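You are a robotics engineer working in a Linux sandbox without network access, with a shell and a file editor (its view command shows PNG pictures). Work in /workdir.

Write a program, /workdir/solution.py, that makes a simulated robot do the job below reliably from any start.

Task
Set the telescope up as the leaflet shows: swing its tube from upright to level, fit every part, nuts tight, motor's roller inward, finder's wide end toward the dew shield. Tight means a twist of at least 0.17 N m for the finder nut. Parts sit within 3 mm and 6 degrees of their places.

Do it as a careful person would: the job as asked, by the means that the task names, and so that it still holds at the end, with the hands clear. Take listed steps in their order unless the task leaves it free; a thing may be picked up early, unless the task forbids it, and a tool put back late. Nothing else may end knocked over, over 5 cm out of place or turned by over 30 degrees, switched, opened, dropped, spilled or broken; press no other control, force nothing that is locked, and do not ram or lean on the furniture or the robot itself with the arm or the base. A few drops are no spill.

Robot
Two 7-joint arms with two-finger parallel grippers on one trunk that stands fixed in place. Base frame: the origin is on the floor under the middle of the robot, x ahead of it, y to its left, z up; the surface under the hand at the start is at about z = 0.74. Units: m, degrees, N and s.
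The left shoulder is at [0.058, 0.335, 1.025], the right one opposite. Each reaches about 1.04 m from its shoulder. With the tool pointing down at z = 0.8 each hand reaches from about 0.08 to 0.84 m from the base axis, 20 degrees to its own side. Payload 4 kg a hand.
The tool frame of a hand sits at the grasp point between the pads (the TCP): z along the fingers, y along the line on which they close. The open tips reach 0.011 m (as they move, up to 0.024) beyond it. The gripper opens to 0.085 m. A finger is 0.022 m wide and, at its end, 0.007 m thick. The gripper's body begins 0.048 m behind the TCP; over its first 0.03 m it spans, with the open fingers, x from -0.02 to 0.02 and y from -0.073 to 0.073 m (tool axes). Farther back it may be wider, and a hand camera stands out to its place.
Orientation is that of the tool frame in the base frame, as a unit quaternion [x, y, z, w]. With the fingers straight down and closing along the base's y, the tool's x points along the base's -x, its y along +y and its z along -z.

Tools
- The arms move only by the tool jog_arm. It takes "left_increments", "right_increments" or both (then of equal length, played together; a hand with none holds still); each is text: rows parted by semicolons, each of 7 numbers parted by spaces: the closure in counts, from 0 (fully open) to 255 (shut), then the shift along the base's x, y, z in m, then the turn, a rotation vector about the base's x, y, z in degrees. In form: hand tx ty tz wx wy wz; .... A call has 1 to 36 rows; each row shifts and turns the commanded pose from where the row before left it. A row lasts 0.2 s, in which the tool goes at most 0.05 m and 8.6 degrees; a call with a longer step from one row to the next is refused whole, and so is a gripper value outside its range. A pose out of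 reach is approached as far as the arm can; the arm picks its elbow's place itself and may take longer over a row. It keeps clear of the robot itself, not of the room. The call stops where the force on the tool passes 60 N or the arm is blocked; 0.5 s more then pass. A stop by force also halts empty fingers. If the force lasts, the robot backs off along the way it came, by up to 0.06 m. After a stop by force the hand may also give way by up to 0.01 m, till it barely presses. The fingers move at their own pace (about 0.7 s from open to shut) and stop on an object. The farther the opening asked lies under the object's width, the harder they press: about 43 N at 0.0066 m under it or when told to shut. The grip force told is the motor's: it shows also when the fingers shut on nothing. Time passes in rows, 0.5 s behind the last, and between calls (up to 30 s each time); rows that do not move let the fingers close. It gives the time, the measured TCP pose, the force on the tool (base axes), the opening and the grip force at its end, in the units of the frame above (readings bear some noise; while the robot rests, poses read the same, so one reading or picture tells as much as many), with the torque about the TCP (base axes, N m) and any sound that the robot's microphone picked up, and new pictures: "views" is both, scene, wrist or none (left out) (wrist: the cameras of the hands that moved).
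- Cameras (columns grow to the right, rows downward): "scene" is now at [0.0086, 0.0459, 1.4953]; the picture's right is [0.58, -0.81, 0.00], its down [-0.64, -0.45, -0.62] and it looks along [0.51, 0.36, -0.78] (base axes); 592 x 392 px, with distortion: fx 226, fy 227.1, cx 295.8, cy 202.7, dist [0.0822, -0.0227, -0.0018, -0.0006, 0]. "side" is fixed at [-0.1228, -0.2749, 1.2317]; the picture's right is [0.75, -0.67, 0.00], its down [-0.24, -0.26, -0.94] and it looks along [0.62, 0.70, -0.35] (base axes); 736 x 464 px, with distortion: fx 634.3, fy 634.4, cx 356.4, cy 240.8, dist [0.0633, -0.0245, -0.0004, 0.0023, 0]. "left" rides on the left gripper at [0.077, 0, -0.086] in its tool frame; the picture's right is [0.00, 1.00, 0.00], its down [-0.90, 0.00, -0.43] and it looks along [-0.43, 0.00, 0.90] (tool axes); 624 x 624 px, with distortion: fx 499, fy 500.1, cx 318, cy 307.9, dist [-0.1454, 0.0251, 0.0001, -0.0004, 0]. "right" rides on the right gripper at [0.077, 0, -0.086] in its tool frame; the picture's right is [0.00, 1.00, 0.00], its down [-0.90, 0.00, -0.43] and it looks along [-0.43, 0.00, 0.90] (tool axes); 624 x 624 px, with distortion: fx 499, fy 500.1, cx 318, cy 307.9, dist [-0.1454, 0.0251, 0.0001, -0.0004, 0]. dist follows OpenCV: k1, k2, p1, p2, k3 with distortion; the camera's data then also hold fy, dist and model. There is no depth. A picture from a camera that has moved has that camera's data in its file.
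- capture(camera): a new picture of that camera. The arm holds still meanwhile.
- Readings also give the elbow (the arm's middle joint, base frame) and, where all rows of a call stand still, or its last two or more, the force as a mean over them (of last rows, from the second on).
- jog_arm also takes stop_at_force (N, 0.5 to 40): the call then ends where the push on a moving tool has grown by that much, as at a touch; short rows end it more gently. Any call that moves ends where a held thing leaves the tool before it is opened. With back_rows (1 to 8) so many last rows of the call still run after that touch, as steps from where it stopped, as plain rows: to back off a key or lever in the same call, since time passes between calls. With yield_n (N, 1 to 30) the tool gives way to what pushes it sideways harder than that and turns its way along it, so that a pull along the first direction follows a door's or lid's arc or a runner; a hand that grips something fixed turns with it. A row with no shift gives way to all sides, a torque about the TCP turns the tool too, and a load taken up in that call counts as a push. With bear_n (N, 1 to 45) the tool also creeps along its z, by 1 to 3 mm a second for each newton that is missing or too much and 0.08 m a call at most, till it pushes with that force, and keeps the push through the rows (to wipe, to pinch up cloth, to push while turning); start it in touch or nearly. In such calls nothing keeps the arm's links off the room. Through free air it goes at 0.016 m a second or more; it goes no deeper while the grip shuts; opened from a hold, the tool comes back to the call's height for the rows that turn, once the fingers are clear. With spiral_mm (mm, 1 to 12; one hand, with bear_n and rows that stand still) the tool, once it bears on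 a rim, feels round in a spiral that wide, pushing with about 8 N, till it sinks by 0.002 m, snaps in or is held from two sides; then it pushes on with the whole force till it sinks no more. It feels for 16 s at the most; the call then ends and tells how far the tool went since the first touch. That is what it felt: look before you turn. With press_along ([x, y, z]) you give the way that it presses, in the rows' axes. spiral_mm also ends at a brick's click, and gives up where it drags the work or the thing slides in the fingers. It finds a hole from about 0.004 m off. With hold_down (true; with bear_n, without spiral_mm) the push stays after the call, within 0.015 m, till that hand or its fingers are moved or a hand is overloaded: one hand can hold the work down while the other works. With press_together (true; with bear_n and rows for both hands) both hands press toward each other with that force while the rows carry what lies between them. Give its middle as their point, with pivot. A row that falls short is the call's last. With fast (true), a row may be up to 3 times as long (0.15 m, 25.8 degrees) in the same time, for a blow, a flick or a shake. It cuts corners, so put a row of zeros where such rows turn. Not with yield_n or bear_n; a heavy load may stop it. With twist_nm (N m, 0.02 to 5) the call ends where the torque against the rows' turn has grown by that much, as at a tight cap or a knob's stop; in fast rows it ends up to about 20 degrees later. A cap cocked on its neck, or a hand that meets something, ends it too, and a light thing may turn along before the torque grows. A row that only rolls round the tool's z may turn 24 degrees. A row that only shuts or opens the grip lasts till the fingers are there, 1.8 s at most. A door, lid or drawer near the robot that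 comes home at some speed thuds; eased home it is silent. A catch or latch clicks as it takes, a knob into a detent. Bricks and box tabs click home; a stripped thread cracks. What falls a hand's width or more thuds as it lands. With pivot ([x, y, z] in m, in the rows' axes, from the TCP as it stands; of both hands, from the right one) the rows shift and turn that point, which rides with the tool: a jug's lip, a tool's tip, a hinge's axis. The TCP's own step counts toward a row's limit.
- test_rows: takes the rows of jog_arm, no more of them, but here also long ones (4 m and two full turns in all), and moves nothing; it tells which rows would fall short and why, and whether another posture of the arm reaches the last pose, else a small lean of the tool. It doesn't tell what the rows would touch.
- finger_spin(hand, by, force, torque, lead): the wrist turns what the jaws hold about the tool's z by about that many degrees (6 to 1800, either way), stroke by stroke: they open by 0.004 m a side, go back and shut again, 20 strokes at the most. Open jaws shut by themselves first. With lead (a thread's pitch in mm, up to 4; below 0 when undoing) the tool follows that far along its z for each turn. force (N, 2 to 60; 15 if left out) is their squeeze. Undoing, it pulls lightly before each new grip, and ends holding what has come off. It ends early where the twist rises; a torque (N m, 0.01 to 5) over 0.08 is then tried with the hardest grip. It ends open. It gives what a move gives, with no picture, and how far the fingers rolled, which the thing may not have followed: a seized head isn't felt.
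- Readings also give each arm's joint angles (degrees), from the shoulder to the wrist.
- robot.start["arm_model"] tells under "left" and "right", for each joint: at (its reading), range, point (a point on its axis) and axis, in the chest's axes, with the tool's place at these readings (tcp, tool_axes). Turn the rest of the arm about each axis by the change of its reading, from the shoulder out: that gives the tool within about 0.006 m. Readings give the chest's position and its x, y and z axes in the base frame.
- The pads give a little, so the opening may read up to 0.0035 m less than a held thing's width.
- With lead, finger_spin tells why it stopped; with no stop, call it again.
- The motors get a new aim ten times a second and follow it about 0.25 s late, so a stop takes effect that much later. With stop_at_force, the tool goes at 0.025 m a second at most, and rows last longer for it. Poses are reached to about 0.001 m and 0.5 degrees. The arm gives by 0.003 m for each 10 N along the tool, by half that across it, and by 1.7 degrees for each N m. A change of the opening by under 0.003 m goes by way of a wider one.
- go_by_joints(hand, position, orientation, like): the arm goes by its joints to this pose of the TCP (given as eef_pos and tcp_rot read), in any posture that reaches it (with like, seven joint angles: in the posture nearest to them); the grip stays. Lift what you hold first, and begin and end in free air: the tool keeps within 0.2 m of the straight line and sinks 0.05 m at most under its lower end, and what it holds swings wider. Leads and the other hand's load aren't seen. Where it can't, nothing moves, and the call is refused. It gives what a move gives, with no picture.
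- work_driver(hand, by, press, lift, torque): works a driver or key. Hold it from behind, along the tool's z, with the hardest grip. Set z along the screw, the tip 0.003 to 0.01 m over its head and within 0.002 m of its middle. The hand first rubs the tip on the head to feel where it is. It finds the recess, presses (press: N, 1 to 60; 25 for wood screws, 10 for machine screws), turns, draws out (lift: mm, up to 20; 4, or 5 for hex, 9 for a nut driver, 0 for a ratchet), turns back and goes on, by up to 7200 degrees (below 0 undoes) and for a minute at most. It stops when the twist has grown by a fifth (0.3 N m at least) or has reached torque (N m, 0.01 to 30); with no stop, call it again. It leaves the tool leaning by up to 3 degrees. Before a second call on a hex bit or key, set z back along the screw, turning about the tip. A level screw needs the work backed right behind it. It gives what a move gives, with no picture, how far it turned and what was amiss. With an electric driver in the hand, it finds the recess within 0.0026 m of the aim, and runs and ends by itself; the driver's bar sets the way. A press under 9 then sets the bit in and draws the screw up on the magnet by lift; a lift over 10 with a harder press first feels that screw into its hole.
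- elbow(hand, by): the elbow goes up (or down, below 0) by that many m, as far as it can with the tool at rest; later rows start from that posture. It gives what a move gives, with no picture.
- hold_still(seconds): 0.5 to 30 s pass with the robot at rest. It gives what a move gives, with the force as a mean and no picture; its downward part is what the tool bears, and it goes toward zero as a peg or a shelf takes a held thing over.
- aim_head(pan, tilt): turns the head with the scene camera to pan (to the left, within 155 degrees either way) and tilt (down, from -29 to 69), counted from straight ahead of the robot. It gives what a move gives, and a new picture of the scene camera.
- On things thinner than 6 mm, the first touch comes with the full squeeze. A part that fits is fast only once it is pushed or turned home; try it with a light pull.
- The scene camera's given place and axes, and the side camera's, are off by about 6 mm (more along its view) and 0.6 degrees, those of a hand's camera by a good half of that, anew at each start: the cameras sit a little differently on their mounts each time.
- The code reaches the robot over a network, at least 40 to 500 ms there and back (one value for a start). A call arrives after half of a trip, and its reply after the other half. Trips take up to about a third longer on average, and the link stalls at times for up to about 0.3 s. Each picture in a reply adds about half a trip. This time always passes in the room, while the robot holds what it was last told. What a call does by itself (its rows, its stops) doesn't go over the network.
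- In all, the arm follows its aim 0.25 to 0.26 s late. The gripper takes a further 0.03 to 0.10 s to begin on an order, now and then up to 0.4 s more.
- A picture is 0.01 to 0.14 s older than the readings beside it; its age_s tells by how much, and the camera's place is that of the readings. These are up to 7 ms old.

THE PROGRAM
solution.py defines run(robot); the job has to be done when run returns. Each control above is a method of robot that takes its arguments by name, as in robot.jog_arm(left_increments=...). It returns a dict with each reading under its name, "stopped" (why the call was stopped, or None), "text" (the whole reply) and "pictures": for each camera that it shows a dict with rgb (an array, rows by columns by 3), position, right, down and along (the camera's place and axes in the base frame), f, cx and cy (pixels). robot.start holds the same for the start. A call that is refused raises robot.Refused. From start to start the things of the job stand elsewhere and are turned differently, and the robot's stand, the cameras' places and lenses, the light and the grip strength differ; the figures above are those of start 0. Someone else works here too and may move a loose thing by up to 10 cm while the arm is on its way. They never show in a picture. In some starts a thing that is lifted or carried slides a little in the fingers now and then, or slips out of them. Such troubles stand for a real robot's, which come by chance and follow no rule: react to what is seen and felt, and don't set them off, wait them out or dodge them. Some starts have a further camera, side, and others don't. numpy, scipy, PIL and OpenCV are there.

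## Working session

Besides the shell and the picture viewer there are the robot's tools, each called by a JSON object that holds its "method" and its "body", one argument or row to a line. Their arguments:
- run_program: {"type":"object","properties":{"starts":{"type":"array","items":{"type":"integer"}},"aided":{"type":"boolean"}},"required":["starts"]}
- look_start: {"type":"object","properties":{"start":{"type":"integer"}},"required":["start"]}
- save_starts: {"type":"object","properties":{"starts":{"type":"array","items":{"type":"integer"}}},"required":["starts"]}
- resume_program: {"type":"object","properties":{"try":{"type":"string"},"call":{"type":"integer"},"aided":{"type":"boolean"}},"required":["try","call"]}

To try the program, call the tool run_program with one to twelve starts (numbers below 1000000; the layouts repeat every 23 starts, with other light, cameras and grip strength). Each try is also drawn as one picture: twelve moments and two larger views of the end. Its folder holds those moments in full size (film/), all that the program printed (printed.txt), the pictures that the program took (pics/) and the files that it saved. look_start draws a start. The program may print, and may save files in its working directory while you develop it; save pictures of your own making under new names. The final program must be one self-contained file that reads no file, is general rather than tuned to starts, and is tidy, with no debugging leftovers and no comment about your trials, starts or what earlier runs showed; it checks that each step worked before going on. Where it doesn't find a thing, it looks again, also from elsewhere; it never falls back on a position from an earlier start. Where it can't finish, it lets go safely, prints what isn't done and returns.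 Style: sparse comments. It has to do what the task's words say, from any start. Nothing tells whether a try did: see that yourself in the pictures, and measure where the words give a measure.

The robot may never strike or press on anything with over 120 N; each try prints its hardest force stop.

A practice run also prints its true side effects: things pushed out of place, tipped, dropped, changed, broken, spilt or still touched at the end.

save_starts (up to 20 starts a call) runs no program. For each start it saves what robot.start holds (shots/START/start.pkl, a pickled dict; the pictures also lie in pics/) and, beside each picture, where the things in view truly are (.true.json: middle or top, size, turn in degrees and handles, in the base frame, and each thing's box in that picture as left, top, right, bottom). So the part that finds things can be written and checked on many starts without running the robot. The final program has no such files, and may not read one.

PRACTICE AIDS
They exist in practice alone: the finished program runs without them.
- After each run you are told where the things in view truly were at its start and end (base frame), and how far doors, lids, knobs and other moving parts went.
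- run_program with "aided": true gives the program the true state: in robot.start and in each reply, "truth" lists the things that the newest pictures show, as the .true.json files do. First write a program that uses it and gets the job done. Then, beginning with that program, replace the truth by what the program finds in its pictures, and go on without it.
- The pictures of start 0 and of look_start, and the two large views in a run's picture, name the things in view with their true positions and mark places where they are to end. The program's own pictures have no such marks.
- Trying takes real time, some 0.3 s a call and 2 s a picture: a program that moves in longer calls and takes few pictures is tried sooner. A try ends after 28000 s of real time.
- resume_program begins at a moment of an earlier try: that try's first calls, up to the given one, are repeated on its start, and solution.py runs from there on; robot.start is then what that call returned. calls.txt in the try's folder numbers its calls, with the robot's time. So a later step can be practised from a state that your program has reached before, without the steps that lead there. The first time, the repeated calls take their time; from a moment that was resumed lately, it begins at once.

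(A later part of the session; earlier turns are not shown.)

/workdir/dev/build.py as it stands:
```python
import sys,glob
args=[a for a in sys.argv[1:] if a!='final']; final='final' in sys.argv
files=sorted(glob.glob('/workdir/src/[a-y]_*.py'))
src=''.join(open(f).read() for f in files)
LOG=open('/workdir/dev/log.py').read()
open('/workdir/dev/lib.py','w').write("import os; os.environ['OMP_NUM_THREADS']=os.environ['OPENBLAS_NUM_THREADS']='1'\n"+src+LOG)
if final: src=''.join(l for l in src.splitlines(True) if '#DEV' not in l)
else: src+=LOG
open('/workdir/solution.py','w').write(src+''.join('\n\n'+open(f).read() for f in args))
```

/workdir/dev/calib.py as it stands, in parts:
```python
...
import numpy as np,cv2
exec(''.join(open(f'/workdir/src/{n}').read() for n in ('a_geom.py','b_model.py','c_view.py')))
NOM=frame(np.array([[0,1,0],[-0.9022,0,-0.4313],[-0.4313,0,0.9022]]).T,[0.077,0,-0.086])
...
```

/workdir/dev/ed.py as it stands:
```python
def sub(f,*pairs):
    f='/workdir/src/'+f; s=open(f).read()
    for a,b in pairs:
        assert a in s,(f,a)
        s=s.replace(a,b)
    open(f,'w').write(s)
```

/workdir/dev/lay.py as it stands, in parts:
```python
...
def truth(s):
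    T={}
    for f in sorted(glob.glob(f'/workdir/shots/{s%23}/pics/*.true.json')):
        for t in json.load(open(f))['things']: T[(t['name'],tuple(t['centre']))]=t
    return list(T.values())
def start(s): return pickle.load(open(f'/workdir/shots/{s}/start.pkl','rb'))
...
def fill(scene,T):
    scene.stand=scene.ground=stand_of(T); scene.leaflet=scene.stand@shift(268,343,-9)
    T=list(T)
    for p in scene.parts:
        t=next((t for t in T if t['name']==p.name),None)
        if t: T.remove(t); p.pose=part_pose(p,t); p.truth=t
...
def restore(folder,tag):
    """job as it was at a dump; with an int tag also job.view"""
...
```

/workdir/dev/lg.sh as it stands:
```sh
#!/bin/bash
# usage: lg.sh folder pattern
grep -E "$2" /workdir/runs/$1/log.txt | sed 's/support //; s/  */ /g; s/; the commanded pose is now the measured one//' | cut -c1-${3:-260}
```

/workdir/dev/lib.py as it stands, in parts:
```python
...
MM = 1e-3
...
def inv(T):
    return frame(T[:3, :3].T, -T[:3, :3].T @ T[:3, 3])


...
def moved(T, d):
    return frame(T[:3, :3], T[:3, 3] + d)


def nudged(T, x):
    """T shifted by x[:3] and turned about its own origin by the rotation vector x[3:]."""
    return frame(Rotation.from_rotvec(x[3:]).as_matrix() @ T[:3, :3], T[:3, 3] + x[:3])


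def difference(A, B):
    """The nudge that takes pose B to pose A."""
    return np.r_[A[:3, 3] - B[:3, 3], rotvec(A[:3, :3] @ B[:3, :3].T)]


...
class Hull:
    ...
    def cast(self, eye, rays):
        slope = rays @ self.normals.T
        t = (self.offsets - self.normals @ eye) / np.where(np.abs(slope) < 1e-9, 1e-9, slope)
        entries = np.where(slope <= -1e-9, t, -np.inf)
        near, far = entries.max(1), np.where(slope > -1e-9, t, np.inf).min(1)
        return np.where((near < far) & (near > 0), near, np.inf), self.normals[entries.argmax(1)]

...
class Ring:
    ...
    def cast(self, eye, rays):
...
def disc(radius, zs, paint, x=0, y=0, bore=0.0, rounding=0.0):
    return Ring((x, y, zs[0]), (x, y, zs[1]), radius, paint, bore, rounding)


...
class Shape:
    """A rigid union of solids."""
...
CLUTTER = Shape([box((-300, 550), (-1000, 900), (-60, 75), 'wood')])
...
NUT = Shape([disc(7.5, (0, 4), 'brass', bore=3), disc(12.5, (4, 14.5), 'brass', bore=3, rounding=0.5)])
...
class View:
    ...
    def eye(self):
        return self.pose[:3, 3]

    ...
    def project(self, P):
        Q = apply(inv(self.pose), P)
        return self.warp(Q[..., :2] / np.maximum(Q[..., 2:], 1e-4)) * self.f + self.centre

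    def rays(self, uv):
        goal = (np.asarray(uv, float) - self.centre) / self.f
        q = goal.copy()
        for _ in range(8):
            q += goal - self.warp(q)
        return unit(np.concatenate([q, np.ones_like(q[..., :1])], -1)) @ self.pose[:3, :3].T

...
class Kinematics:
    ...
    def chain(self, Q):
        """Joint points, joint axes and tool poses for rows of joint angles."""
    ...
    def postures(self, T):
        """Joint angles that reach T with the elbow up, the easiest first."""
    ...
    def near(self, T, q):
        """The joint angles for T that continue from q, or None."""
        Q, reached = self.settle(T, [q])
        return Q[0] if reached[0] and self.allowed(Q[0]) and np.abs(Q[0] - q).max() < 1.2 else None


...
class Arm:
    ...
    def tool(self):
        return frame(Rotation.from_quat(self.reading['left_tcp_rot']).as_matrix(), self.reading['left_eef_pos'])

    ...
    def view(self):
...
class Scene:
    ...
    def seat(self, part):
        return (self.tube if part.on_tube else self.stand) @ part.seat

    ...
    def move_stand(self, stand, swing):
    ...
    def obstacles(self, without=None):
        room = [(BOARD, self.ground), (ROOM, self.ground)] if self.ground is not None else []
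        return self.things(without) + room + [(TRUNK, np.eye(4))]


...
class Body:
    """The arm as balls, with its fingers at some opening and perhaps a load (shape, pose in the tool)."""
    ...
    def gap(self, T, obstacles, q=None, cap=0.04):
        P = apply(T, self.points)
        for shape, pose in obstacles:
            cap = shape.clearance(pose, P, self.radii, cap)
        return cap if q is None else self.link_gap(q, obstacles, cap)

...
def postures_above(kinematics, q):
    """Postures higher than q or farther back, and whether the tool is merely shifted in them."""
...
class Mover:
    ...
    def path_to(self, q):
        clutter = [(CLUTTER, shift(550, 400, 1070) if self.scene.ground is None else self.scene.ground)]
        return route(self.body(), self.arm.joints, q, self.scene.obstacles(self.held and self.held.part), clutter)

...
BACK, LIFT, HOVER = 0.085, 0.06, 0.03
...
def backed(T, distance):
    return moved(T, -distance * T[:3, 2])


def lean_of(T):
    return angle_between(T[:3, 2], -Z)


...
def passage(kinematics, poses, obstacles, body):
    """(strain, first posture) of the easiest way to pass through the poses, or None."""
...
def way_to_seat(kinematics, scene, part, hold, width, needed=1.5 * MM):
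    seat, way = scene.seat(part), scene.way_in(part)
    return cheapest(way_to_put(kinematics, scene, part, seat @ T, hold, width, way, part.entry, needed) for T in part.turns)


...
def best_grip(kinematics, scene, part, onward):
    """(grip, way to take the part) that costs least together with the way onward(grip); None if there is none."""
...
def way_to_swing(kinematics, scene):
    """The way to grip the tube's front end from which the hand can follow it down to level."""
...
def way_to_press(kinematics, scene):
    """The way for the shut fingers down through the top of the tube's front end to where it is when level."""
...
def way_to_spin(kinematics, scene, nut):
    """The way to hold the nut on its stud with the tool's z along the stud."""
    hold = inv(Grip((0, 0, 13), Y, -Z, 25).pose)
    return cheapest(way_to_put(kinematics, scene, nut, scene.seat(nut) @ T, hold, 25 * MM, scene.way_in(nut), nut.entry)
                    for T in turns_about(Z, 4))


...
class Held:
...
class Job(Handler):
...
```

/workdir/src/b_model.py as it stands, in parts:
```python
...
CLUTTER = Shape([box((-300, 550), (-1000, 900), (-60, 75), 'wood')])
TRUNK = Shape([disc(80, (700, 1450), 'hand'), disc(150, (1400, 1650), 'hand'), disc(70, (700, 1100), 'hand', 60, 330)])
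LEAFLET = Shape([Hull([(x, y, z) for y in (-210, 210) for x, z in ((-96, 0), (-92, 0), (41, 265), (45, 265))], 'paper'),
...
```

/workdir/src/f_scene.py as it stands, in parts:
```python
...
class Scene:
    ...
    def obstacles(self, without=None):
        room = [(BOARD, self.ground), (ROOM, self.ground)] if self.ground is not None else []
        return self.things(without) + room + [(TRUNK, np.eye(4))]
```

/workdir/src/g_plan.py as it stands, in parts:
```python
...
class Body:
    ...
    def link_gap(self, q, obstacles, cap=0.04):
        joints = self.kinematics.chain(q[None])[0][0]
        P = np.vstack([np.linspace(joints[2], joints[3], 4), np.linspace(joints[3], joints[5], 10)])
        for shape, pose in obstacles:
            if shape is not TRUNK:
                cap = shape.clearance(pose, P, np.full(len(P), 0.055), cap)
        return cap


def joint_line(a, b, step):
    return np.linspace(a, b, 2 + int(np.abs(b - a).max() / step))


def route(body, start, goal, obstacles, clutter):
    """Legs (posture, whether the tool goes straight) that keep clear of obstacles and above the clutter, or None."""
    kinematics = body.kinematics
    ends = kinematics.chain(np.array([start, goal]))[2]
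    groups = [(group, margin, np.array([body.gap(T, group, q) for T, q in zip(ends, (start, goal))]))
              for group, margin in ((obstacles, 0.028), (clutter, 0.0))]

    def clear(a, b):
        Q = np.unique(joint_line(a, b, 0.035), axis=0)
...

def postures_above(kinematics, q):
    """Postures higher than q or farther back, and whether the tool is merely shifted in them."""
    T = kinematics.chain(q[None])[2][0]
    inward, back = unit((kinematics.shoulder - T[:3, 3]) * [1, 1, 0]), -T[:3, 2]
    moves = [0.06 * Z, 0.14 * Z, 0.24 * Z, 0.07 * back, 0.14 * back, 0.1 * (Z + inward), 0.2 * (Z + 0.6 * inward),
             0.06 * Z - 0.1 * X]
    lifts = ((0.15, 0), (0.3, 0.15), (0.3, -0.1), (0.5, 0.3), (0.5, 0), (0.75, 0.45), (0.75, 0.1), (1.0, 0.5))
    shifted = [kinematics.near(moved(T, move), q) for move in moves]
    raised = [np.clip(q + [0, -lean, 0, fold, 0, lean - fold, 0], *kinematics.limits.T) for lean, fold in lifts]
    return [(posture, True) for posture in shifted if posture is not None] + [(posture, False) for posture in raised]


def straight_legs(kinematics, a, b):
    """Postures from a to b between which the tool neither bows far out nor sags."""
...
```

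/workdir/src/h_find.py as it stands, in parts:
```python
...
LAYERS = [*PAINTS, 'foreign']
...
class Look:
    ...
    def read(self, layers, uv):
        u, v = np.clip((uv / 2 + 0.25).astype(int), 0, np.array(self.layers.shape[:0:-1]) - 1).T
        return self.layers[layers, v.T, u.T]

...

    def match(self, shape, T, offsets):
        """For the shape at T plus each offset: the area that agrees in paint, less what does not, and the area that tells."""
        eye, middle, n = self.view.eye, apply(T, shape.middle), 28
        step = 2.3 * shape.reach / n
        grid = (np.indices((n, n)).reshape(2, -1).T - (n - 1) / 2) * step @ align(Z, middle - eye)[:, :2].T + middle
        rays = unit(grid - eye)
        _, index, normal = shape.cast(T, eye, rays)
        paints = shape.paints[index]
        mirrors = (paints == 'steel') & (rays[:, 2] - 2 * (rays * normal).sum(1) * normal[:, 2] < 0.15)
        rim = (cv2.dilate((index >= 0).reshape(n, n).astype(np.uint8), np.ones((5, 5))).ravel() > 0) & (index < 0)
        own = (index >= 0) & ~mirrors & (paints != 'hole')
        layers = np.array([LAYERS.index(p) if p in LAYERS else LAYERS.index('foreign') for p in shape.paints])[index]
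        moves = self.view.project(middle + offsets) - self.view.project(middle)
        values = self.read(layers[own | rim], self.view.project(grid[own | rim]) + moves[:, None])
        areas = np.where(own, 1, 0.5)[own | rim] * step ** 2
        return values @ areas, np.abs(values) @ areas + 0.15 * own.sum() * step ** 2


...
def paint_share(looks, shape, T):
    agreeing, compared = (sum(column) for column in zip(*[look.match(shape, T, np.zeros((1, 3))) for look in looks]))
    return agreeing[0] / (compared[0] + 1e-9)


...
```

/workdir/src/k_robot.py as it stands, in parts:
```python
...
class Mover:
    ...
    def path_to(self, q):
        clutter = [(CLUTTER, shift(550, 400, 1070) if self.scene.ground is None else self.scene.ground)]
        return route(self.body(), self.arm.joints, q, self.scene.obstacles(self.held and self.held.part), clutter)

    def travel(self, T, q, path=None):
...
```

```bash
cd /workdir && cat > /tmp/d.py <<'E'
import sys; sys.path.insert(0,'/workdir/dev')
from lay import *
import lib
job=restore('019_start2','T147'); k=job.kinematics; s=job.scene; h=job.held
way=way_to_seat(k,s,h.part,h.pose,h.width+MM,-MM)
np.set_printoptions(precision=3,suppress=True)
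print(np.degrees(job.arm.joints),np.degrees(way.joints),way.before[:3,3],way.before[:3,2], job.arm.tool[:3,3])
body=job.body(); obs=s.obstacles(h.part)
print('gap start',body.gap(job.arm.tool,obs,job.arm.joints),'goal',body.gap(way.before,obs,way.joints))
clutter=[(CLUTTER,s.ground)]
print('clutter',body.gap(job.arm.tool,clutter,job.arm.joints),body.gap(way.before,clutter,way.joints))
for end,q in enumerate((job.arm.joints,way.joints)):
  for p,sh in postures_above(k,q):
    T=k.chain(p[None])[2][0]
    print(end,sh,np.degrees(p).round(),T[:3,3],round(body.gap(T,obs,p),4),round(body.gap(T,clutter,p),4))
print(job.path_to(way.joints))
E
python3 /tmp/d.py
```

```text
[-51.5  33.4   1.8 103.8  -3.4  55.2  -8. ] [ -17.299   17.977    0.     137.972  -17.618   12.805 -145.553] [0.373 0.405 0.836] [ 0.215 -0.003 -0.977] [0.298 0.625 0.843]
gap start 0.04 goal 0.005962913670237773
clutter -0.014097006093096096 -0.020699999999999982
0 True [-51.  28.   2. 100.  -3.  65.  -9.] [0.299 0.625 0.903] 0.04 0.04
0 True [-51.  22.   2.  92.  -3.  78.  -9.] [0.299 0.625 0.983] 0.04 0.04
0 True [-51.  18.   2.  79.  -2.  95. -10.] [0.299 0.625 1.083] 0.04 0.04
0 True [-52.  29.   2.  96.  -3.  67.  -9.] [0.306 0.638 0.911] 0.04 0.04
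0 True [-52.  26.   2.  87.  -2.  80.  -9.] [0.314 0.652 0.98 ] 0.04 0.04
0 True [-52.  13.   2. 114.  -2.  65.  -9.] [0.236 0.548 0.943] 0.04 0.04
0 True [-52.   4.   2. 105.  -2.  84.  -9.] [0.223 0.532 1.043] 0.04 0.04
0 True [-63.  22.   2. 110.   0.  61.   1.] [0.199 0.625 0.903] 0.04 0.04
0 False [-52.  25.   2. 104.  -3.  64.  -8.] [0.287 0.605 0.908] 0.04 0.04
0 False [-52.  16.   2. 112.  -3.  64.  -8.] [0.252 0.558 0.931] 0.04 0.04
0 False [-52.  16.   2.  98.  -3.  78.  -8.] [0.278 0.59  0.998] 0.04 0.04
0 False [-52.   5.   2. 121.  -3.  67.  -8.] [0.209 0.499 0.959] 0.04 0.04
0 False [-52.   5.   2. 104.  -3.  84.  -8.] [0.235 0.532 1.042] 0.04 0.04
0 False [-52. -10.   2. 130.  -3.  72.  -8.] [0.157 0.428 0.981] 0.0012 0.04
0 False [-52. -10.   2. 110.  -3.  92.  -8.] [0.18  0.458 1.084] 0.0383 0.04
0 False [-52. -24.   2. 132.  -3.  84.  -8.] [0.113 0.368 1.008] -0.0598 0.04
1 True [ -17.    8.    0.  133.   -8.   28. -155.] [0.373 0.405 0.896] -0.0001 0.0393
1 True [ -17.   -1.    0.  123.   -5.   46. -159.] [0.373 0.405 0.976] 0.0008 0.04
1 True [ -17.   -7.    0.  109.   -4.   66. -161.] [0.373 0.405 1.076] 0.0245 0.04
1 True [ -18.    5.    0.  134.   -8.   29. -154.] [0.358 0.405 0.904] 0.013 0.04
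1 True [ -20.   -5.    0.  127.   -6.   46. -156.] [0.343 0.405 0.973] 0.0133 0.04
1 True [ -20.  -12.    0.  141.   -7.   39. -155.] [0.276 0.381 0.936] 0.0267 0.04
1 True [ -21.  -23.    0.  127.   -5.   65. -157.] [0.257 0.377 1.036] 0.0115 0.04
1 False [ -17.    9.    0.  138.  -18.   21. -146.] [0.36  0.386 0.875] 0.0148 0.0174
1 False [ -17.    1.    0.  141.  -18.   21. -146.] [0.351 0.384 0.906] 0.0216 0.04
1 False [ -17.    1.    0.  132.  -18.   36. -146.] [0.365 0.366 0.934] 0.0074 0.04
1 False [ -17.  -11.    0.  141.  -18.   24. -146.] [0.357 0.381 0.96 ] 0.0106 0.04
1 False [ -17.  -11.    0.  138.  -18.   41. -146.] [0.306 0.34  0.952] 0.04 0.04
1 False [ -17.  -25.    0.  141.  -18.   30. -146.] [0.343 0.368 1.018] 0.035 0.04
1 False [ -17.  -25.    0.  141.  -18.   50. -146.] [0.258 0.315 0.978] -0.0073 0.04
1 False [ -17.  -39.    0.  141.  -18.   41. -146.] [0.297 0.338 1.049] 0.0083 0.04
None
```

```bash
cd /workdir && grep -h -E "drift|refused" runs/01[0-9]*/log.txt | sed 's/  */ /g' | cut -c1-140 | head -30; dev/lg.sh 019_start16 'TROUBLE|take|inspect|set down|seated|fitted|seek|examine' 170 | head -120
```

```text
 334 drift [-55.8 0.8 0.0 96.5 -38.1 81.8 39.5] [35.8 -0.7 36.3 0.7 0.1 0.6 0.2]
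 336 drift [-55.8 19.0 0.0 125.9 -55.4 47.9 77.4] [26.3 2.1 33.9 0.4 -6.6 11.1 7.6]
 16 drift [-47.1 -32.7 0.0 117.1 -26.3 58.6 33.8] [67.0 -6.6 16.3 0.4 52.8 0.1 -61.8]
 313 drift [-55.8 0.8 0.0 96.6 -38.1 81.8 39.6] [37.2 -0.9 37.5 0.8 0.3 0.4 0.2]
 315 drift [-55.8 19.0 0.0 126.0 -55.4 47.8 77.5] [27.6 2.1 35.0 0.8 -7.2 11.2 7.9]
 16 drift [-47.1 -32.7 0.0 117.1 -26.3 58.6 33.8] [67.3 -6.7 16.3 0.4 53.1 0.2 -62.2]
 117 examine roller motor 2 [-0.0 -0.6 1.6 -1.1 -0.1 -0.4] 0.369 0.663 0.585
 117 take keypad grip 0.76 way 0.171 lean 12.5 q [-42.2 34.4 0.0 96.1 7.6 60.4 28.5]
 163 seated? keypad [-1.0 0.1 1.4] 0.171 0.717 0.949
 163 keypad fitted
 163 take battery pack grip 1.16 way 0.409 lean 11.6 q [-56.8 51.0 0.0 61.3 -7.6 76.8 -35.8]
 201 seated? battery pack [-0.2 0.1 1.2] 0.346 0.67 0.926
 201 battery pack fitted
 201 take blue eyepiece grip 0.16 way 0.268 lean 12.3 q [0.0 16.8 0.0 121.9 -0.5 53.6 0.4]
 230 TROUBLE the blue eyepiece slipped out of the fingers
 235 seek blue eyepiece [-164.7 -149.8 0.0] [320.8 339.8 779.6] 0.73 0.853
 246 examine blue eyepiece 2 [-0.2 0.9 -1.8 1.0 -0.1 -0.0] 0.167 0.747 0.714
 246 take blue eyepiece grip 0.16 way 0.142 lean 12.1 q [-2.0 18.7 0.0 118.9 0.4 54.5 1.7]
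 294 seated? blue eyepiece [-2.2 -0.1 2.0] 2.09 0.329 0.757
 315 seated? blue eyepiece [-0.1 -1.4 0.1] 1.98 0.34 0.733
 315 blue eyepiece fitted
 315 take green eyepiece grip 0 way 0.0252 lean 0.304 q [-32.8 17.1 0.0 120.7 0.2 42.5 -147.4]
 380 seated? green eyepiece [-0.6 -0.9 1.3] 1.73 0.342 0.751
 380 green eyepiece fitted
 438 take roller motor grip 0.16 way 0.0929 lean 11.7 q [-60.9 46.5 0.0 71.3 0.5 50.6 -2.7]
 463 TROUBLE the roller motor slipped out of the fingers
 469 seek roller motor [-42.5 119.2 0.0] [448.5 827.6 771.5] 0.534 0.688
 480 examine roller motor 2 [0.7 5.1 -1.8 1.3 -1.3 0.2] 1.18 0.696 0.632
 480 take roller motor grip 0 way 0.051 lean 1.18 q [-53.1 51.5 0.0 57.4 -1.2 70.9 1.6]
 517 seated? roller motor [0.3 -0.1 -0.5] 0.844 0.474 0.687
 517 roller motor fitted
 517 take dew shield grip 0 way 0.00798 lean 0.121 q [-41.2 60.8 0.0 37.9 -0.0 81.4 -49.1]
 562 seated? dew shield [0.1 0.2 -0.6] 0.235 0.38 0.934
 562 dew shield fitted
 562 take counterweight grip 0.46 way 0.372 lean 12.1 q [-22.5 22.9 0.0 118.7 -2.2 50.4 -6.0]
 608 seated? counterweight [-0.9 0.6 0.3] 0.144 0.49 0.882
 608 counterweight fitted
 608 take finder bracket grip 0 way 0.0535 lean 1.29 q [-50.6 37.6 0.0 87.1 -0.9 56.3 -127.8]
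 650 seated? finder bracket [-0.9 -0.8 0.2] 1.18 0.66 0.87
 650 finder bracket fitted
 650 take finder nut grip 0.3 way 0.371 lean 0.141 q [2.2 20.8 0.0 120.5 -0.2 38.7 -107.0]
 701 seated? finder nut [-0.5 -0.6 1.0] 0.236 0.586 0.895
 918 seated? finder nut [0.5 -0.5 1.6] 0.251 0.535 0.863
 929 seated? finder nut [0.1 0.0 0.1] 0.512 0.54 0.838
 929 finder nut fitted
 929 take finder nut grip 0.3 way 0.39 lean 0.0421 q [15.3 58.2 0.0 47.1 -0.0 74.7 -135.3]
 977 seated? finder nut [0.2 0.3 -0.4] 0.236 0.52 0.879
 1180 seated? finder nut [0.3 -0.5 0.6] 0.366 0.496 0.845
 1180 finder nut fitted
 1180 take finder scope grip 0.16 way 0.291 lean 12.2 q [-7.9 49.7 0.0 63.4 13.2 66.9 -96.8]
 1223 seated? finder scope [-1.2 -0.4 -1.6] 0.354 0.638 0.846
 1223 finder scope fitted
 1223 take barlow lens grip 0.16 way 0.171 lean 11.9 q [9.0 41.0 0.0 79.2 6.5 49.1 152.2]
 1272 seated? barlow lens [0.2 0.1 -0.2] 0.0931 0.724 0.868
 1272 barlow lens fitted
 1272 take red eyepiece grip 0.16 way 0.154 lean 12.1 q [14.1 33.1 0.0 91.1 6.5 66.4 27.8]
 1321 seated? red eyepiece [-0.0 -0.8 1.5] 1.52 0.758 0.788
 1321 red eyepiece fitted
 1350 inspect keypad 4 0.416 0.918
 1350 inspect battery pack 4 0.492 0.83
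 1350 inspect blue eyepiece 3 0.132 0.734
 1350 seated? blue eyepiece [-1.3 -2.4 1.3] 0.472 0.35 0.713
 1372 seated? blue eyepiece [-0.1 -1.0 -0.0] 0.997 0.266 0.72
 1372 inspect green eyepiece 3 0.19 0.749
 1372 seated? green eyepiece [0.1 0.9 0.4] 0.908 0.385 0.78
 1372 inspect roller motor 2 0.411 0.805
 1372 inspect dew shield 2 0.272 0.733
 1372 inspect counterweight 0
 1372 seated? counterweight [0.0 0.0 0.0] 0.000115 0 0
 1386 seated? counterweight [-0.6 0.2 0.4] 0.639 0.344 0.79
 1386 inspect finder bracket 0
 1386 seated? finder bracket [-1.5 -1.1 0.4] 1.84 -0.727 0.94
 1402 seated? finder bracket [-1.4 -0.2 -0.8] 1.48 -0.286 0.848
 1402 inspect finder nut 2 0.257 0.835
 1402 inspect finder nut 2 0.447 0.852
 1402 inspect finder scope 1 0.354 0.799
 1402 inspect barlow lens 0
 1402 seated? barlow lens [0.5 0.2 0.9] 1.57 -0.614 0.827
 1425 seated? barlow lens [0.4 0.3 0.4] 2.1 -0.273 0.857
 1425 inspect red eyepiece 1 0.62 0.7
 1431 seek finder bracket [40.0 -0.0 0.0]
 1445 seek finder bracket [-30.0 0.0 20.0]
 1460 seek finder bracket [130.0 30.0 0.0]
 1468 seek finder bracket [40.0 -110.0 20.0]
 1482 seek finder bracket [40.0 110.0 20.0]
 1491 seek finder bracket [130.0 -100.0 0.0]
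 1496 seek finder bracket [130.0 100.0 0.0]
 1502 seek finder bracket [-110.0 -110.0 0.0]
 1506 seek finder bracket [-110.0 110.0 0.0]
 1511 seek finder bracket [300.0 -100.0 0.0]
 1517 seek finder bracket [130.0 -330.0 0.0]
 1524 seek finder bracket [-110.0 330.0 0.0]
 1532 seek finder bracket [130.0 360.0 0.0]
 1540 seek finder bracket [-110.0 -340.0 0.0]
 1547 seek finder bracket [280.0 -400.0 0.0]
 1554 seek finder bracket [0.0 480.0 0.0]
 1562 seek finder bracket [0.0 -520.0 0.0]
 1569 seek finder bracket [-30.0 -50.0 50.0]
 1576 seek finder bracket [-20.0 50.0 90.0]
```

```bash
cd /workdir && dev/lg.sh 018_start16 'TROUBLE|take|set down|hold' 170 | head -8; cat > /tmp/d.py <<'E'
import sys; sys.path.insert(0,'/workdir/dev')
from lay import *
import lib
np.set_printoptions(precision=3,suppress=True)
job=restore('018_start16',1); tag=[t for t in job.tags if isinstance(t,str) and t[0]=='S'][0]; print(tag)
job=restore('018_start16',tag); k=job.kinematics; s=job.scene; h=job.held; part=h.part
print(np.degrees(k.limits).T)
obs=s.obstacles(part)
for Tn in part.turns:
  T=s.seat(part)@Tn@inv(h.pose); before=moved(T,Z*(part.entry+HOVER)); w=h.width+MM
  shut, body = Body(k, w), Body(k, w + 0.010)
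  stops = [(shut, T), (body, T), (shut, moved(T, Z * part.entry)), (body, backed(T, 0.03)), (body, backed(T, BACK)),(Body(k, w, (part.shape, h.pose)), before)]
  print(lean_of(T),[round(b.gap(P,obs)*1000,1) for b,P in stops],[np.degrees(q).round() for q in k.postures(before)], passage(k,[before,T,backed(T,BACK)],obs,body))
  print([ (i,round(shut.gap(T,[o])*1000,1)) for i,o in enumerate(obs) if shut.gap(T,[o])<0.02])
E
python3 /tmp/d.py
```

```text
 121 take keypad grip 0.76 way 0.168 lean 12.5 q [-42.2 34.3 0.0 96.2 7.6 60.3 28.4]
 138 TROUBLE the fingers did not get round the keypad
 152 take keypad grip 0.76 way 0.79 lean 11.9 q [-64.8 18.3 0.0 126.0 -19.9 30.7 -107.8]
 170 hold [0.1 0.4 1.1 -0.4 -0.0 -1.1] still 0.767 0.832 slid 0.779 0.845 
 170 set down keypad [330.2 89.8 740.3] 0.000115 lean 12
 175 TROUBLE the keypad slipped out of the fingers
 195 take keypad grip 0.76 way 0.677 lean 12 q [-57.5 18.5 0.0 125.7 -20.7 32.2 -98.5]
 213 hold [-0.1 0.3 0.9 -0.1 0.4 -1.0] still 0.755 0.814 slid 0.756 0.823 Traceback (most recent call last):
  File "/tmp/d.py", line 5, in <module>
    job=restore('018_start16',1); tag=[t for t in job.tags if isinstance(t,str) and t[0]=='S'][0]; print(tag)
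  File "/workdir/dev/lay.py", line 60, in restore
    folder='/workdir/runs/'+folder; S=pickle.load(open(folder+'/states.pkl','rb')); d=S[tag]
                                                  ~~~~^^^^^^^^^^^^^^^^^^^^^^^^^^^
FileNotFoundError: [Errno 2] No such file or directory: '/workdir/runs/018_start16/states.pkl'
```

```bash
cd /workdir && cat dev/ed.py dev/log.py; sed -n 1,159p src/c_view.py
```

```text
def sub(f,*pairs):
    f='/workdir/src/'+f; s=open(f).read()
    for a,b in pairs:
        assert a in s,(f,a)
        s=s.replace(a,b)
    open(f,'w').write(s)


import time as _time, io as _io
LOGS = []; CLOCK = [None]
def _fmt(a):
    if isinstance(a, np.ndarray): return '[' + ' '.join(f'{v:.1f}' for v in a.ravel()) + ']'
    if isinstance(a, (float, np.floating)): return f'{a:.3g}'
    return str(a).replace('(left hand): the force on the tool changed by as much as was asked; the commanded pose now lies on the row\'s line, as far along as the tool got','F')
def log(*args, level=1):
    t = CLOCK[0].reading.get('time_s', 0) if CLOCK[0] else 0
    line = f'{t:5.0f} ' + '  ' * level + ' '.join(_fmt(a) for a in args)
    LOGS.append(line)
    try:
        with open('log.txt', 'a') as f: f.write(line + '\n')
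    except Exception: pass
    if level == 0: print(line)
def mmdeg(x): return np.r_[x[:3] * 1000, np.degrees(x[3:])]
def said(arm): return ' | '.join(l for l in arm.reading['text'].splitlines() if not l.startswith(('left_', 'right_', 'time', 'chest', 'head', 'truth')))[:500]
import pickle as _pickle
JOB = [None]; STATES = {}
def dump(tag):
    j = JOB[0]
    if j is None: return
    s = j.scene
    STATES[tag] = dict(stand=s.stand, ground=s.ground, leaflet=s.leaflet, swing=s.swing, parts=[(p.pose, p.fitted, p.handled, list(p.failed)) for p in s.parts],
        held=j.held and (s.parts.index(j.held.part), j.held.pose, j.held.width), joints=j.arm.joints, tool=j.arm.tool, width=j.arm.width, mount=j.arm.mount.pose, woods=list(j.arm.mount.woods), camera=j.arm.camera, time=j.arm.reading.get('time_s'))
    try:
        with open('states.pkl', 'wb') as f: _pickle.dump(STATES, f)
    except Exception: pass


# ---------------------------------------------------------------- pictures and edge fitting

class Mount:
    """Where a camera really sits, relative to the place that its pictures give, and how it shows the wood."""

    def __init__(self):
        self.pose, self.woods = np.eye(4), []


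class View:
    def __init__(self, picture, mount):
        axes = np.column_stack([picture['right'], picture['down'], picture['along']])
        self.given = frame(Rotation.from_matrix(axes).as_matrix(), picture['position'])
        self.mount, self.tool, self.fingers, self.likelihoods = mount, None, [], None
        self.f = np.array([picture['f'], picture.get('fy', picture['f'])])
        self.centre = np.array([picture['cx'], picture['cy']])
        self.dist = np.array(picture.get('dist', np.zeros(5)), float)
        self.rgb = np.asarray(picture['rgb'])[..., :3]
        self.size = np.array(self.rgb.shape[1::-1])
        image = cv2.GaussianBlur(self.rgb.astype(np.float32), (0, 0), 0.7)
        self.tone = np.sqrt(image * np.float32(120 / max(np.median(image[..., 1]), 30)) + 12)

    @property
    def pose(self):
        return self.given @ self.mount.pose

    @property
    def eye(self):
        return self.pose[:3, 3]

    def warp(self, q):
        k1, k2, p1, p2, k3 = self.dist
        x, y = q[..., 0], q[..., 1]
        r = np.minimum(x * x + y * y, 2.5)
        g = 1 + r * (k1 + r * (k2 + r * k3))
        return np.stack([x * g + 2 * p1 * x * y + p2 * (r + 2 * x * x),
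                         y * g + p1 * (r + 2 * y * y) + 2 * p2 * x * y], -1)

    def project(self, P):
        Q = apply(inv(self.pose), P)
        return self.warp(Q[..., :2] / np.maximum(Q[..., 2:], 1e-4)) * self.f + self.centre

    def rays(self, uv):
        goal = (np.asarray(uv, float) - self.centre) / self.f
        q = goal.copy()
        for _ in range(8):
            q += goal - self.warp(q)
        return unit(np.concatenate([q, np.ones_like(q[..., :1])], -1)) @ self.pose[:3, :3].T

    def inside(self, uv, margin=3):
        return ((uv > margin) & (uv < self.size - 1 - margin)).all(-1)

    def on_level(self, uv, z):
        d = self.rays(uv)
        return self.eye + d * ((z - self.eye[2]) / np.minimum(d[..., 2], -1e-3))[..., None]

    def sees(self, P, blockers, slack=1.5 * MM):
        """Which points lie in the picture with none of the (shape, pose) blockers before them."""
        seen = self.inside(self.project(P))
        for shape, T in list(blockers) + self.fingers:
            to = P[seen] - self.eye
            if len(to):
                seen[seen] = shape.cast(T, self.eye, unit(to))[0] > np.linalg.norm(to, axis=1) - slack
        return seen


def lookup(image, uv):
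    flat = uv.reshape(-1, uv.shape[-2], 2).astype(np.float32)
    out = cv2.remap(image, flat[..., 0], flat[..., 1], cv2.INTER_LINEAR, borderMode=cv2.BORDER_REPLICATE)
    return out.reshape(uv.shape[:-1] + image.shape[2:])


class Outline:
    """The visible edges of a shape in one view, each with the picture's edges found across it."""

    def __init__(self, view, shape, T, blockers, span, step=None):
        self.view = view
        distance = np.linalg.norm(apply(T, shape.middle) - view.eye)
        step = step or max(3 * distance / view.f[0], shape.reach / 60)
        local, tangent, shown = shape.edges(apply(inv(T), view.eye), step)
        keep = np.flatnonzero(view.sees(apply(T, local), [(shape, T)], 0.3 * MM))
        keep = keep[view.sees(apply(T, local[keep]), blockers, 3 * MM)]
        uv = view.project(apply(T, local[keep]))
        along = unit(view.project(apply(T, local[keep] + 1e-4 * tangent[keep])) - uv)
        across = along[:, ::-1] * [1, -1]
        (da, ia, na), (db, ib, nb) = [shape.cast(T, view.eye, view.rays(uv + s * across)) for s in (-0.8, 0.8)]
        apart = np.abs(np.minimum(da, 9) - np.minimum(db, 9)) > 5 * MM
        trust = np.where(shape.paints[ia] != shape.paints[ib], 1.0, 0.35 * (apart | ((na * nb).sum(1) < 0.8)))
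        real = trust > 0
        self.index, self.local, self.trust = keep[real], shown[keep][real], trust[real]
        self.uv, self.across = view.project(apply(T, self.local)), across[real]
        self.peaks, self.strength = self.scan(along[real], span)

    def scan(self, along, span):
        if not len(along):
            return np.zeros((0, 1)), np.zeros((0, 1))
        steps = np.arange(-span - 2, span + 3)
        line = self.uv[:, None] + steps[:, None] * self.across[:, None]
        tone = sum(lookup(self.view.tone, line + s * along[:, None]) for s in (-1.3, 0, 1.3)) / 3
        change = (tone[:, 2:] - tone[:, :-2]) / 2
        grey = change.mean(2, keepdims=True)
        g = np.sqrt(grey[..., 0] ** 2 + 3 * ((change - grey) ** 2).mean(2))
        left, mid, right = g[:, :-2], g[:, 1:-1], g[:, 2:]
        peaks = steps[2:-2] + 0.5 * (left - right) / np.minimum(left - 2 * mid + right, -1e-6)
        strength = np.where((mid > left) & (mid >= right), mid ** 2 / (mid ** 2 + 0.22 ** 2), 0)
        return np.where(strength > 0, peaks, 0), strength * np.sqrt(mid / (mid.max(1, keepdims=True) + 1e-6))

    def offset(self, P):
        return ((self.view.project(P) - self.uv) * self.across).sum(1)

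    def slopes(self, T):
        """Pixels across each edge per metre that its point moves."""
        P = apply(T, self.local)
        here = self.offset(P)
        return P, np.stack([self.offset(P + 1e-5 * e) - here for e in np.eye(3)], 1) / 1e-5

    def support(self, T, sigma=1.2):
        gap = self.peaks - self.offset(apply(T, self.local))[:, None]
        return (self.strength * np.exp(-0.5 * (gap / sigma) ** 2)).max(1)


def fit(views, place, spread, sigmas, blockers=(), x=None):
    """The numbers x, of this spread about zero, that lay the (shape, pose) pairs place(x, view) on the views' edges."""
    spread = np.asarray(spread, float)
    x = np.zeros(len(spread)) if x is None else x
    for sigma in sigmas:
        found = []
        for view in views:
            items = place(x, view)
            varied = [place(x + step, view) for step in np.diag(spread * 1e-3)]
            for i, (shape, T) in enumerate(items):
                outline = Outline(view, shape, T, items[:i] + items[i + 1:] + list(blockers), int(2.5 * sigma + 2))
                if len(outline.uv):
                    P, slopes = outline.slopes(T)
                    J = np.stack([((apply(other[i][1], outline.local) - P) * slopes).sum(1) for other in varied], 1)
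                    found.append((J / 1e-3, outline.peaks, outline.strength, outline.trust))
        if not found:
            break
        J, peaks, strength, trust = (np.concatenate(column) for column in zip(*found))
        change = np.zeros(len(x))
        for _ in range(25):
            gap = peaks - (J @ change)[:, None]
            like = strength * np.exp(-0.5 * (gap / sigma) ** 2)
            total = like.sum(1)
            weighted = J.T * trust * total / (total + 0.25) / (6 * sigma ** 2)
            pull = weighted @ ((like * gap).sum(1) / (total + 1e-9)) - x / spread - change
            change += np.linalg.solve(weighted @ J + np.eye(len(x)), pull)
        x = x + change * spread
    return x


def edge_support(views, shape, T, blockers=(), sigma=1.2):
    """The share of the shape's visible edges that the pictures show, and how many samples say so."""
    outlines = [Outline(view, shape, T, blockers, int(2.5 * sigma + 1)) for view in views]
    outlines = [o for o in outlines if len(o.uv)]
    weight = sum(o.trust.sum() for o in outlines)
    return sum(o.trust @ o.support(T, sigma) for o in outlines) / (weight + 1e-9), weight
```

```bash
cd /workdir/dev && cat > /tmp/e.py <<'E'
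from ed import sub
sub('h_find.py',
('''    def match(self, shape, T, offsets):
        """For the shape at T plus each offset: the area that agrees in paint, less what does not, and the area that tells."""''',
'''    def match(self, shape, T, offsets, blockers=()):
        """For the shape at T plus each offset: the area that agrees in paint, less what does not, and the area that tells."""'''),
('''        _, index, normal = shape.cast(T, eye, rays)
        paints =''','''        depth, index, normal = shape.cast(T, eye, rays)
        paints ='''),
('''        layers = np.array([LAYERS.index(p) if p in LAYERS else LAYERS.index('foreign') for p in shape.paints])[index]
        moves = self.view.project(middle + offsets) - self.view.project(middle)
        values = self.read(layers[own | rim], self.view.project(grid[own | rim]) + moves[:, None])
        areas = np.where(own, 1, 0.5)[own | rim] * step ** 2
''','''        used = own | rim
        for other, pose in blockers:
            used[own] &= other.cast(pose, eye, rays[own])[0] > depth[own] - 3 * MM
        layers = np.array([LAYERS.index(p) if p in LAYERS else LAYERS.index('foreign') for p in shape.paints])[index]
        moves = self.view.project(middle + offsets) - self.view.project(middle)
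        values = self.read(layers[used], self.view.project(grid[used]) + moves[:, None])
        areas = np.where(own, 1, 0.5)[used] * step ** 2
'''),
('look.match(shape, T, np.zeros((1, 3))) for look','look.match(shape, T, np.zeros((1, 3)), look.things) for look'))
sub('b_model.py',
("TRUNK = Shape([disc(80, (700, 1450), 'hand'), disc(150, (1400, 1650), 'hand'), disc(70, (700, 1100), 'hand', 60, 330)])",
 "TRUNK = Shape([disc(80, (700, 1450), 'hand'), disc(150, (1400, 1650), 'hand')])\nSHOULDER = Shape([disc(70, (700, 1100), 'hand', 60, 330)])"))
sub('f_scene.py',("[(TRUNK, np.eye(4))]","[(TRUNK, np.eye(4)), (SHOULDER, np.eye(4))]"))
s=open('/workdir/src/g_plan.py').read()
a=s.index('def route('); b=s.index('def postures_above')
s=s[:a]+'''def route(body, start, goal, obstacles, clutter, room):
    """Legs (posture, whether the tool goes straight) that keep clear of obstacles and above the clutter, or None."""
    kinematics = body.kinematics
    ends = kinematics.chain(np.array([start, goal]))[2]
    groups = [(group, margin, np.array([body.gap(T, group, q) for T, q in zip(ends, (start, goal))]))
              for group, margin in ((obstacles, room), (clutter, 0.0))]

    def clear(a, b):
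        Q = np.unique(joint_line(a, b, 0.035), axis=0)
        tools = kinematics.chain(Q)[2]
        for i in np.argsort(np.arange(len(Q)) % 6, kind='stable'):
            away = np.array([np.linalg.norm(difference(tools[i], T) * [1, 1, 1, 0.05, 0.05, 0.05]) for T in ends])
            if any(body.gap(tools[i], group, Q[i]) < min(margin, (gaps - 2 * MM + 0.5 * away).min())
                   for group, margin, gaps in groups):
                return False
        return True

    def clear_straight(a, b, end):
        (A, B), needed = kinematics.chain(np.array([a, b]))[2], min(groups[0][2][end] - 2.5 * MM, 8 * MM)
        line = np.linspace(A, B, 2 + int(np.linalg.norm(B[:3, 3] - A[:3, 3]) / 0.01))
        return all(body.gap(pose, obstacles, cap=0.01) > needed for pose in line)

    # The tool goes straight between an end and its shifts, and by the joints between all other postures.
    nodes, shift_of = [start, goal], [0, 1]
    for end, q in enumerate((start, goal, (start + goal) / 2)):
        for posture, shifted in postures_above(kinematics, q):
            nodes.append(posture)
            shift_of.append(end if shifted and end < 2 else len(nodes))
    nodes, straight, checked = np.array(nodes), np.equal.outer(shift_of, shift_of), set()
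    free = np.array([clear(q, q) for q in nodes])
    lengths = np.abs(nodes[:, None] - nodes).max(2) + 0.3 * np.linalg.norm(nodes[:, None] - nodes, axis=2) + 0.4
    lengths *= np.where(straight, 0.4, np.outer(free, free))
    while len(checked) < 300:
        previous, path = dijkstra(lengths, indices=1, return_predecessors=True)[1], [0]
        if previous[0] < 0:
            break
        while path[-1] != 1:
            path.append(previous[path[-1]])
        legs = list(zip(path, path[1:]))
        for a, b in [leg for leg in legs if leg not in checked]:
            checked.add((a, b))
            if not (clear_straight(nodes[a], nodes[b], shift_of[a]) if straight[a, b] else clear(nodes[a], nodes[b])):
                lengths[a, b] = lengths[b, a] = 0
                break
        else:
            return [(q, straight[a, b]) for a, b in legs
                    for q in ([nodes[b]] if straight[a, b] else straight_legs(kinematics, nodes[a], nodes[b]))]
    return None


'''+s[b:]
s=s.replace("if shape is not TRUNK:","if shape is not SHOULDER:")
s=s.replace("""             0.06 * Z - 0.1 * X]""","""             0.06 * Z - 0.1 * X, 0.14 * back - 0.05 * X, 0.14 * back + 0.12 * Z, 0.26 * Z - 0.06 * X]""")
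open('/workdir/src/g_plan.py','w').write(s)
sub('k_robot.py',
('''        return route(self.body(), self.arm.joints, q, self.scene.obstacles(self.held and self.held.part), clutter)
''','''        obstacles = self.scene.obstacles(self.held and self.held.part)
        return next(filter(None, (route(self.body(), self.arm.joints, q, obstacles, clutter, room) for room in (0.028, 0.015))), None)
'''))
E
python3 /tmp/e.py && cd .. && python3 dev/build.py && cat dev/t_ways.py && cat > /tmp/d.py <<'E'
import sys,time; sys.path.insert(0,'/workdir/dev')
from lay import *
np.set_printoptions(precision=3,suppress=True)
job=restore('019_start2','T147'); k=job.kinematics; s=job.scene; h=job.held
way=way_to_seat(k,s,h.part,h.pose,h.width+MM,-MM)
t=time.time(); p=job.path_to(way.joints); print(time.time()-t)
for q,st in p: print(st,np.degrees(q).round(),k.chain(q[None])[2][0][:3,3])
E
python3 /tmp/d.py
```

```text
Traceback (most recent call last):
  File "/tmp/e.py", line 1, in <module>
    from ed import sub
ModuleNotFoundError: No module named 'ed'
Traceback (most recent call last):
  File "/tmp/d.py", line 5, in <module>
    job=restore('018_start16',1); tag=[t for t in job.tags if isinstance(t,str) and t[0]=='S'][0]; print(tag)
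  File "/workdir/dev/lay.py", line 60, in restore
    folder='/workdir/runs/'+folder; S=pickle.load(open(folder+'/states.pkl','rb')); d=S[tag]
                                                  ~~~~^^^^^^^^^^^^^^^^^^^^^^^^^^^
FileNotFoundError: [Errno 2] No such file or directory: '/workdir/runs/018_start16/states.pkl'
```

```bash
cd /workdir && export PYTHONPATH=/workdir/dev && python3 /tmp/e.py && python3 dev/build.py && cat dev/t_ways.py && cat > /tmp/d.py <<'E'
import sys,time; sys.path.insert(0,'/workdir/dev')
from lay import *
np.set_printoptions(precision=3,suppress=True)
job=restore('019_start2','T147'); k=job.kinematics; s=job.scene; h=job.held
way=way_to_seat(k,s,h.part,h.pose,h.width+MM,-MM)
t=time.time(); p=job.path_to(way.joints); print(time.time()-t)
for q,st in p: print(st,np.degrees(q).round(),k.chain(q[None])[2][0][:3,3])
E
python3 /tmp/d.py
```

```text
import sys,time
from lay import *
for s in [int(a) for a in sys.argv[1:]] or range(23):
    k=Kinematics(start(s),'left'); sc=Scene(); fill(sc,truth(s)); out=[]; t0=time.time()
    for i,p in enumerate(sc.parts):
        if i==4:
            w=way_to_swing(k,sc); out.append('SW:'+(f'{w.cost:.1f}' if w else 'NONE')); sc.move_stand(sc.stand,90)
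        if p.pose is None: p.pose=sc.seat(p); p.fitted=True; out.append('?'); continue
        res={}
        def onward(g):
            res[g]=way_to_seat(k,sc,p,inv(g.pose),g.width); return res[g]
        b=best_grip(k,sc,p,onward); tag=''
        if b is None:
            spots=free_spots(sc,p,p.middle,4)
            def onward(g):
                res[g]=way_to_rest(k,sc,p,inv(g.pose),g.width,p.rests[0],spots); return res[g]
            b=best_grip(k,sc,p,onward); tag='R'
        out.append(p.name[:2]+p.name.split()[-1][0]+':'+(f'{tag}{b[0].cost+b[1].cost+res[b[0]].cost:.1f}'+(f'/{lean_of(b[1].pose):.0f}/{lean_of(res[b[0]].pose):.0f}' if lean_of(b[1].pose)+lean_of(res[b[0]].pose)>1 else '') if b else 'NONE'))
        p.pose=sc.seat(p); p.fitted=True
    print(s,*out,f'{time.time()-t0:.0f}s',flush=True)Traceback (most recent call last):
  File "/tmp/d.py", line 2, in <module>
    from lay import *
  File "/workdir/dev/lay.py", line 4, in <module>
    from lib import *
  File "/workdir/dev/lib.py", line 6, in <module>
    import cv2
ModuleNotFoundError: No module named 'cv2'
```

```bash
cd /workdir && echo $PYTHONPATH
python3 /tmp/d.py
```

```text
3.274588108062744
True [-52.  13.   2. 114.  -2.  65.  -9.] [0.236 0.548 0.943]
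False [ -25.  -12.    0.  133.   -7.   48. -150.] [0.293 0.405 0.973]
True [ -17.   18.    0.  138.  -18.   13. -146.] [0.373 0.405 0.836]
```

```bash
cd /workdir && cat > dev/t_plan.py <<'E'
import sys,time
from lay import *
rng=np.random.default_rng(0)
class R: pass
for s in [int(a) for a in sys.argv[1:]] or range(23):
    r=R(); r.start=start(s); job=Job(r); k=job.kinematics; sc=job.scene; fill(sc,truth(s)); out=[]; t0=time.time()
    def at(q,w): job.arm.reading.update({'left_joint angles':np.degrees(q),'left_width':w})
    def leave(way):
        q=k.near(way.pose,way.joints); at(k.near(backed(way.pose,BACK),q),way.opening)
    for i,p in enumerate(sc.parts):
        if i==4:
            w=way_to_swing(k,sc)
            if not w: out.append('SW:NONE')
            elif not job.path_to(w.joints): out.append('SW:noroute')
            sc.move_stand(sc.stand,90)
            if not way_to_press(k,sc): out.append('nopress')
        if p.pose is None: p.pose=sc.seat(p); p.fitted=True; continue
        nm=p.name[:2]+p.name.split()[-1][0]
        b=best_grip(k,sc,p,lambda g: way_to_seat(k,sc,p,inv(g.pose),g.width))
        if b is None: out.append(nm+':R')
        else:
            g,take=b; job.arm.reading['left_width']=take.opening
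            if i and not job.path_to(take.joints): out.append(nm+':noroute-take')
            at(k.near(moved(take.pose,LIFT*Z),take.joints),g.width); job.held=Held(p,inv(g.pose),g.width)
            put=way_to_seat(k,sc,p,inv(g.pose),g.width)
            if not job.path_to(put.joints): out.append(nm+':noroute-put')
            bad=sum(way_to_seat(k,sc,p,nudged(inv(g.pose),rng.normal(size=6)*[1e-3,4e-4,1e-3,.012,.02,.012]),g.width+MM,-MM) is None for _ in range(8))
            if bad: out.append(f'{nm}:fragile{bad}({put.cost:.1f},{np.degrees(put.joints).round()})')
            job.held=None; leave(put)
        p.pose=sc.seat(p); p.fitted=True
        if p.shape is NUT and not way_to_spin(k,sc,p): out.append('nospin')
    print(s,*out,f'{time.time()-t0:.0f}s',flush=True)
E
cd dev && (python3 t_plan.py 0 1 2 3 4 5 6 7 8 9 10 11 > /tmp/p1 2>&1 & python3 t_plan.py 12 13 14 15 16 17 18 19 20 21 22 > /tmp/p2 2>&1; wait); cat /tmp/p1 /tmp/p2
```

```text
Still running in the background as job /tmp/bash_jobs.1000/f3e4d7a5fb9e (pid 4630).
```

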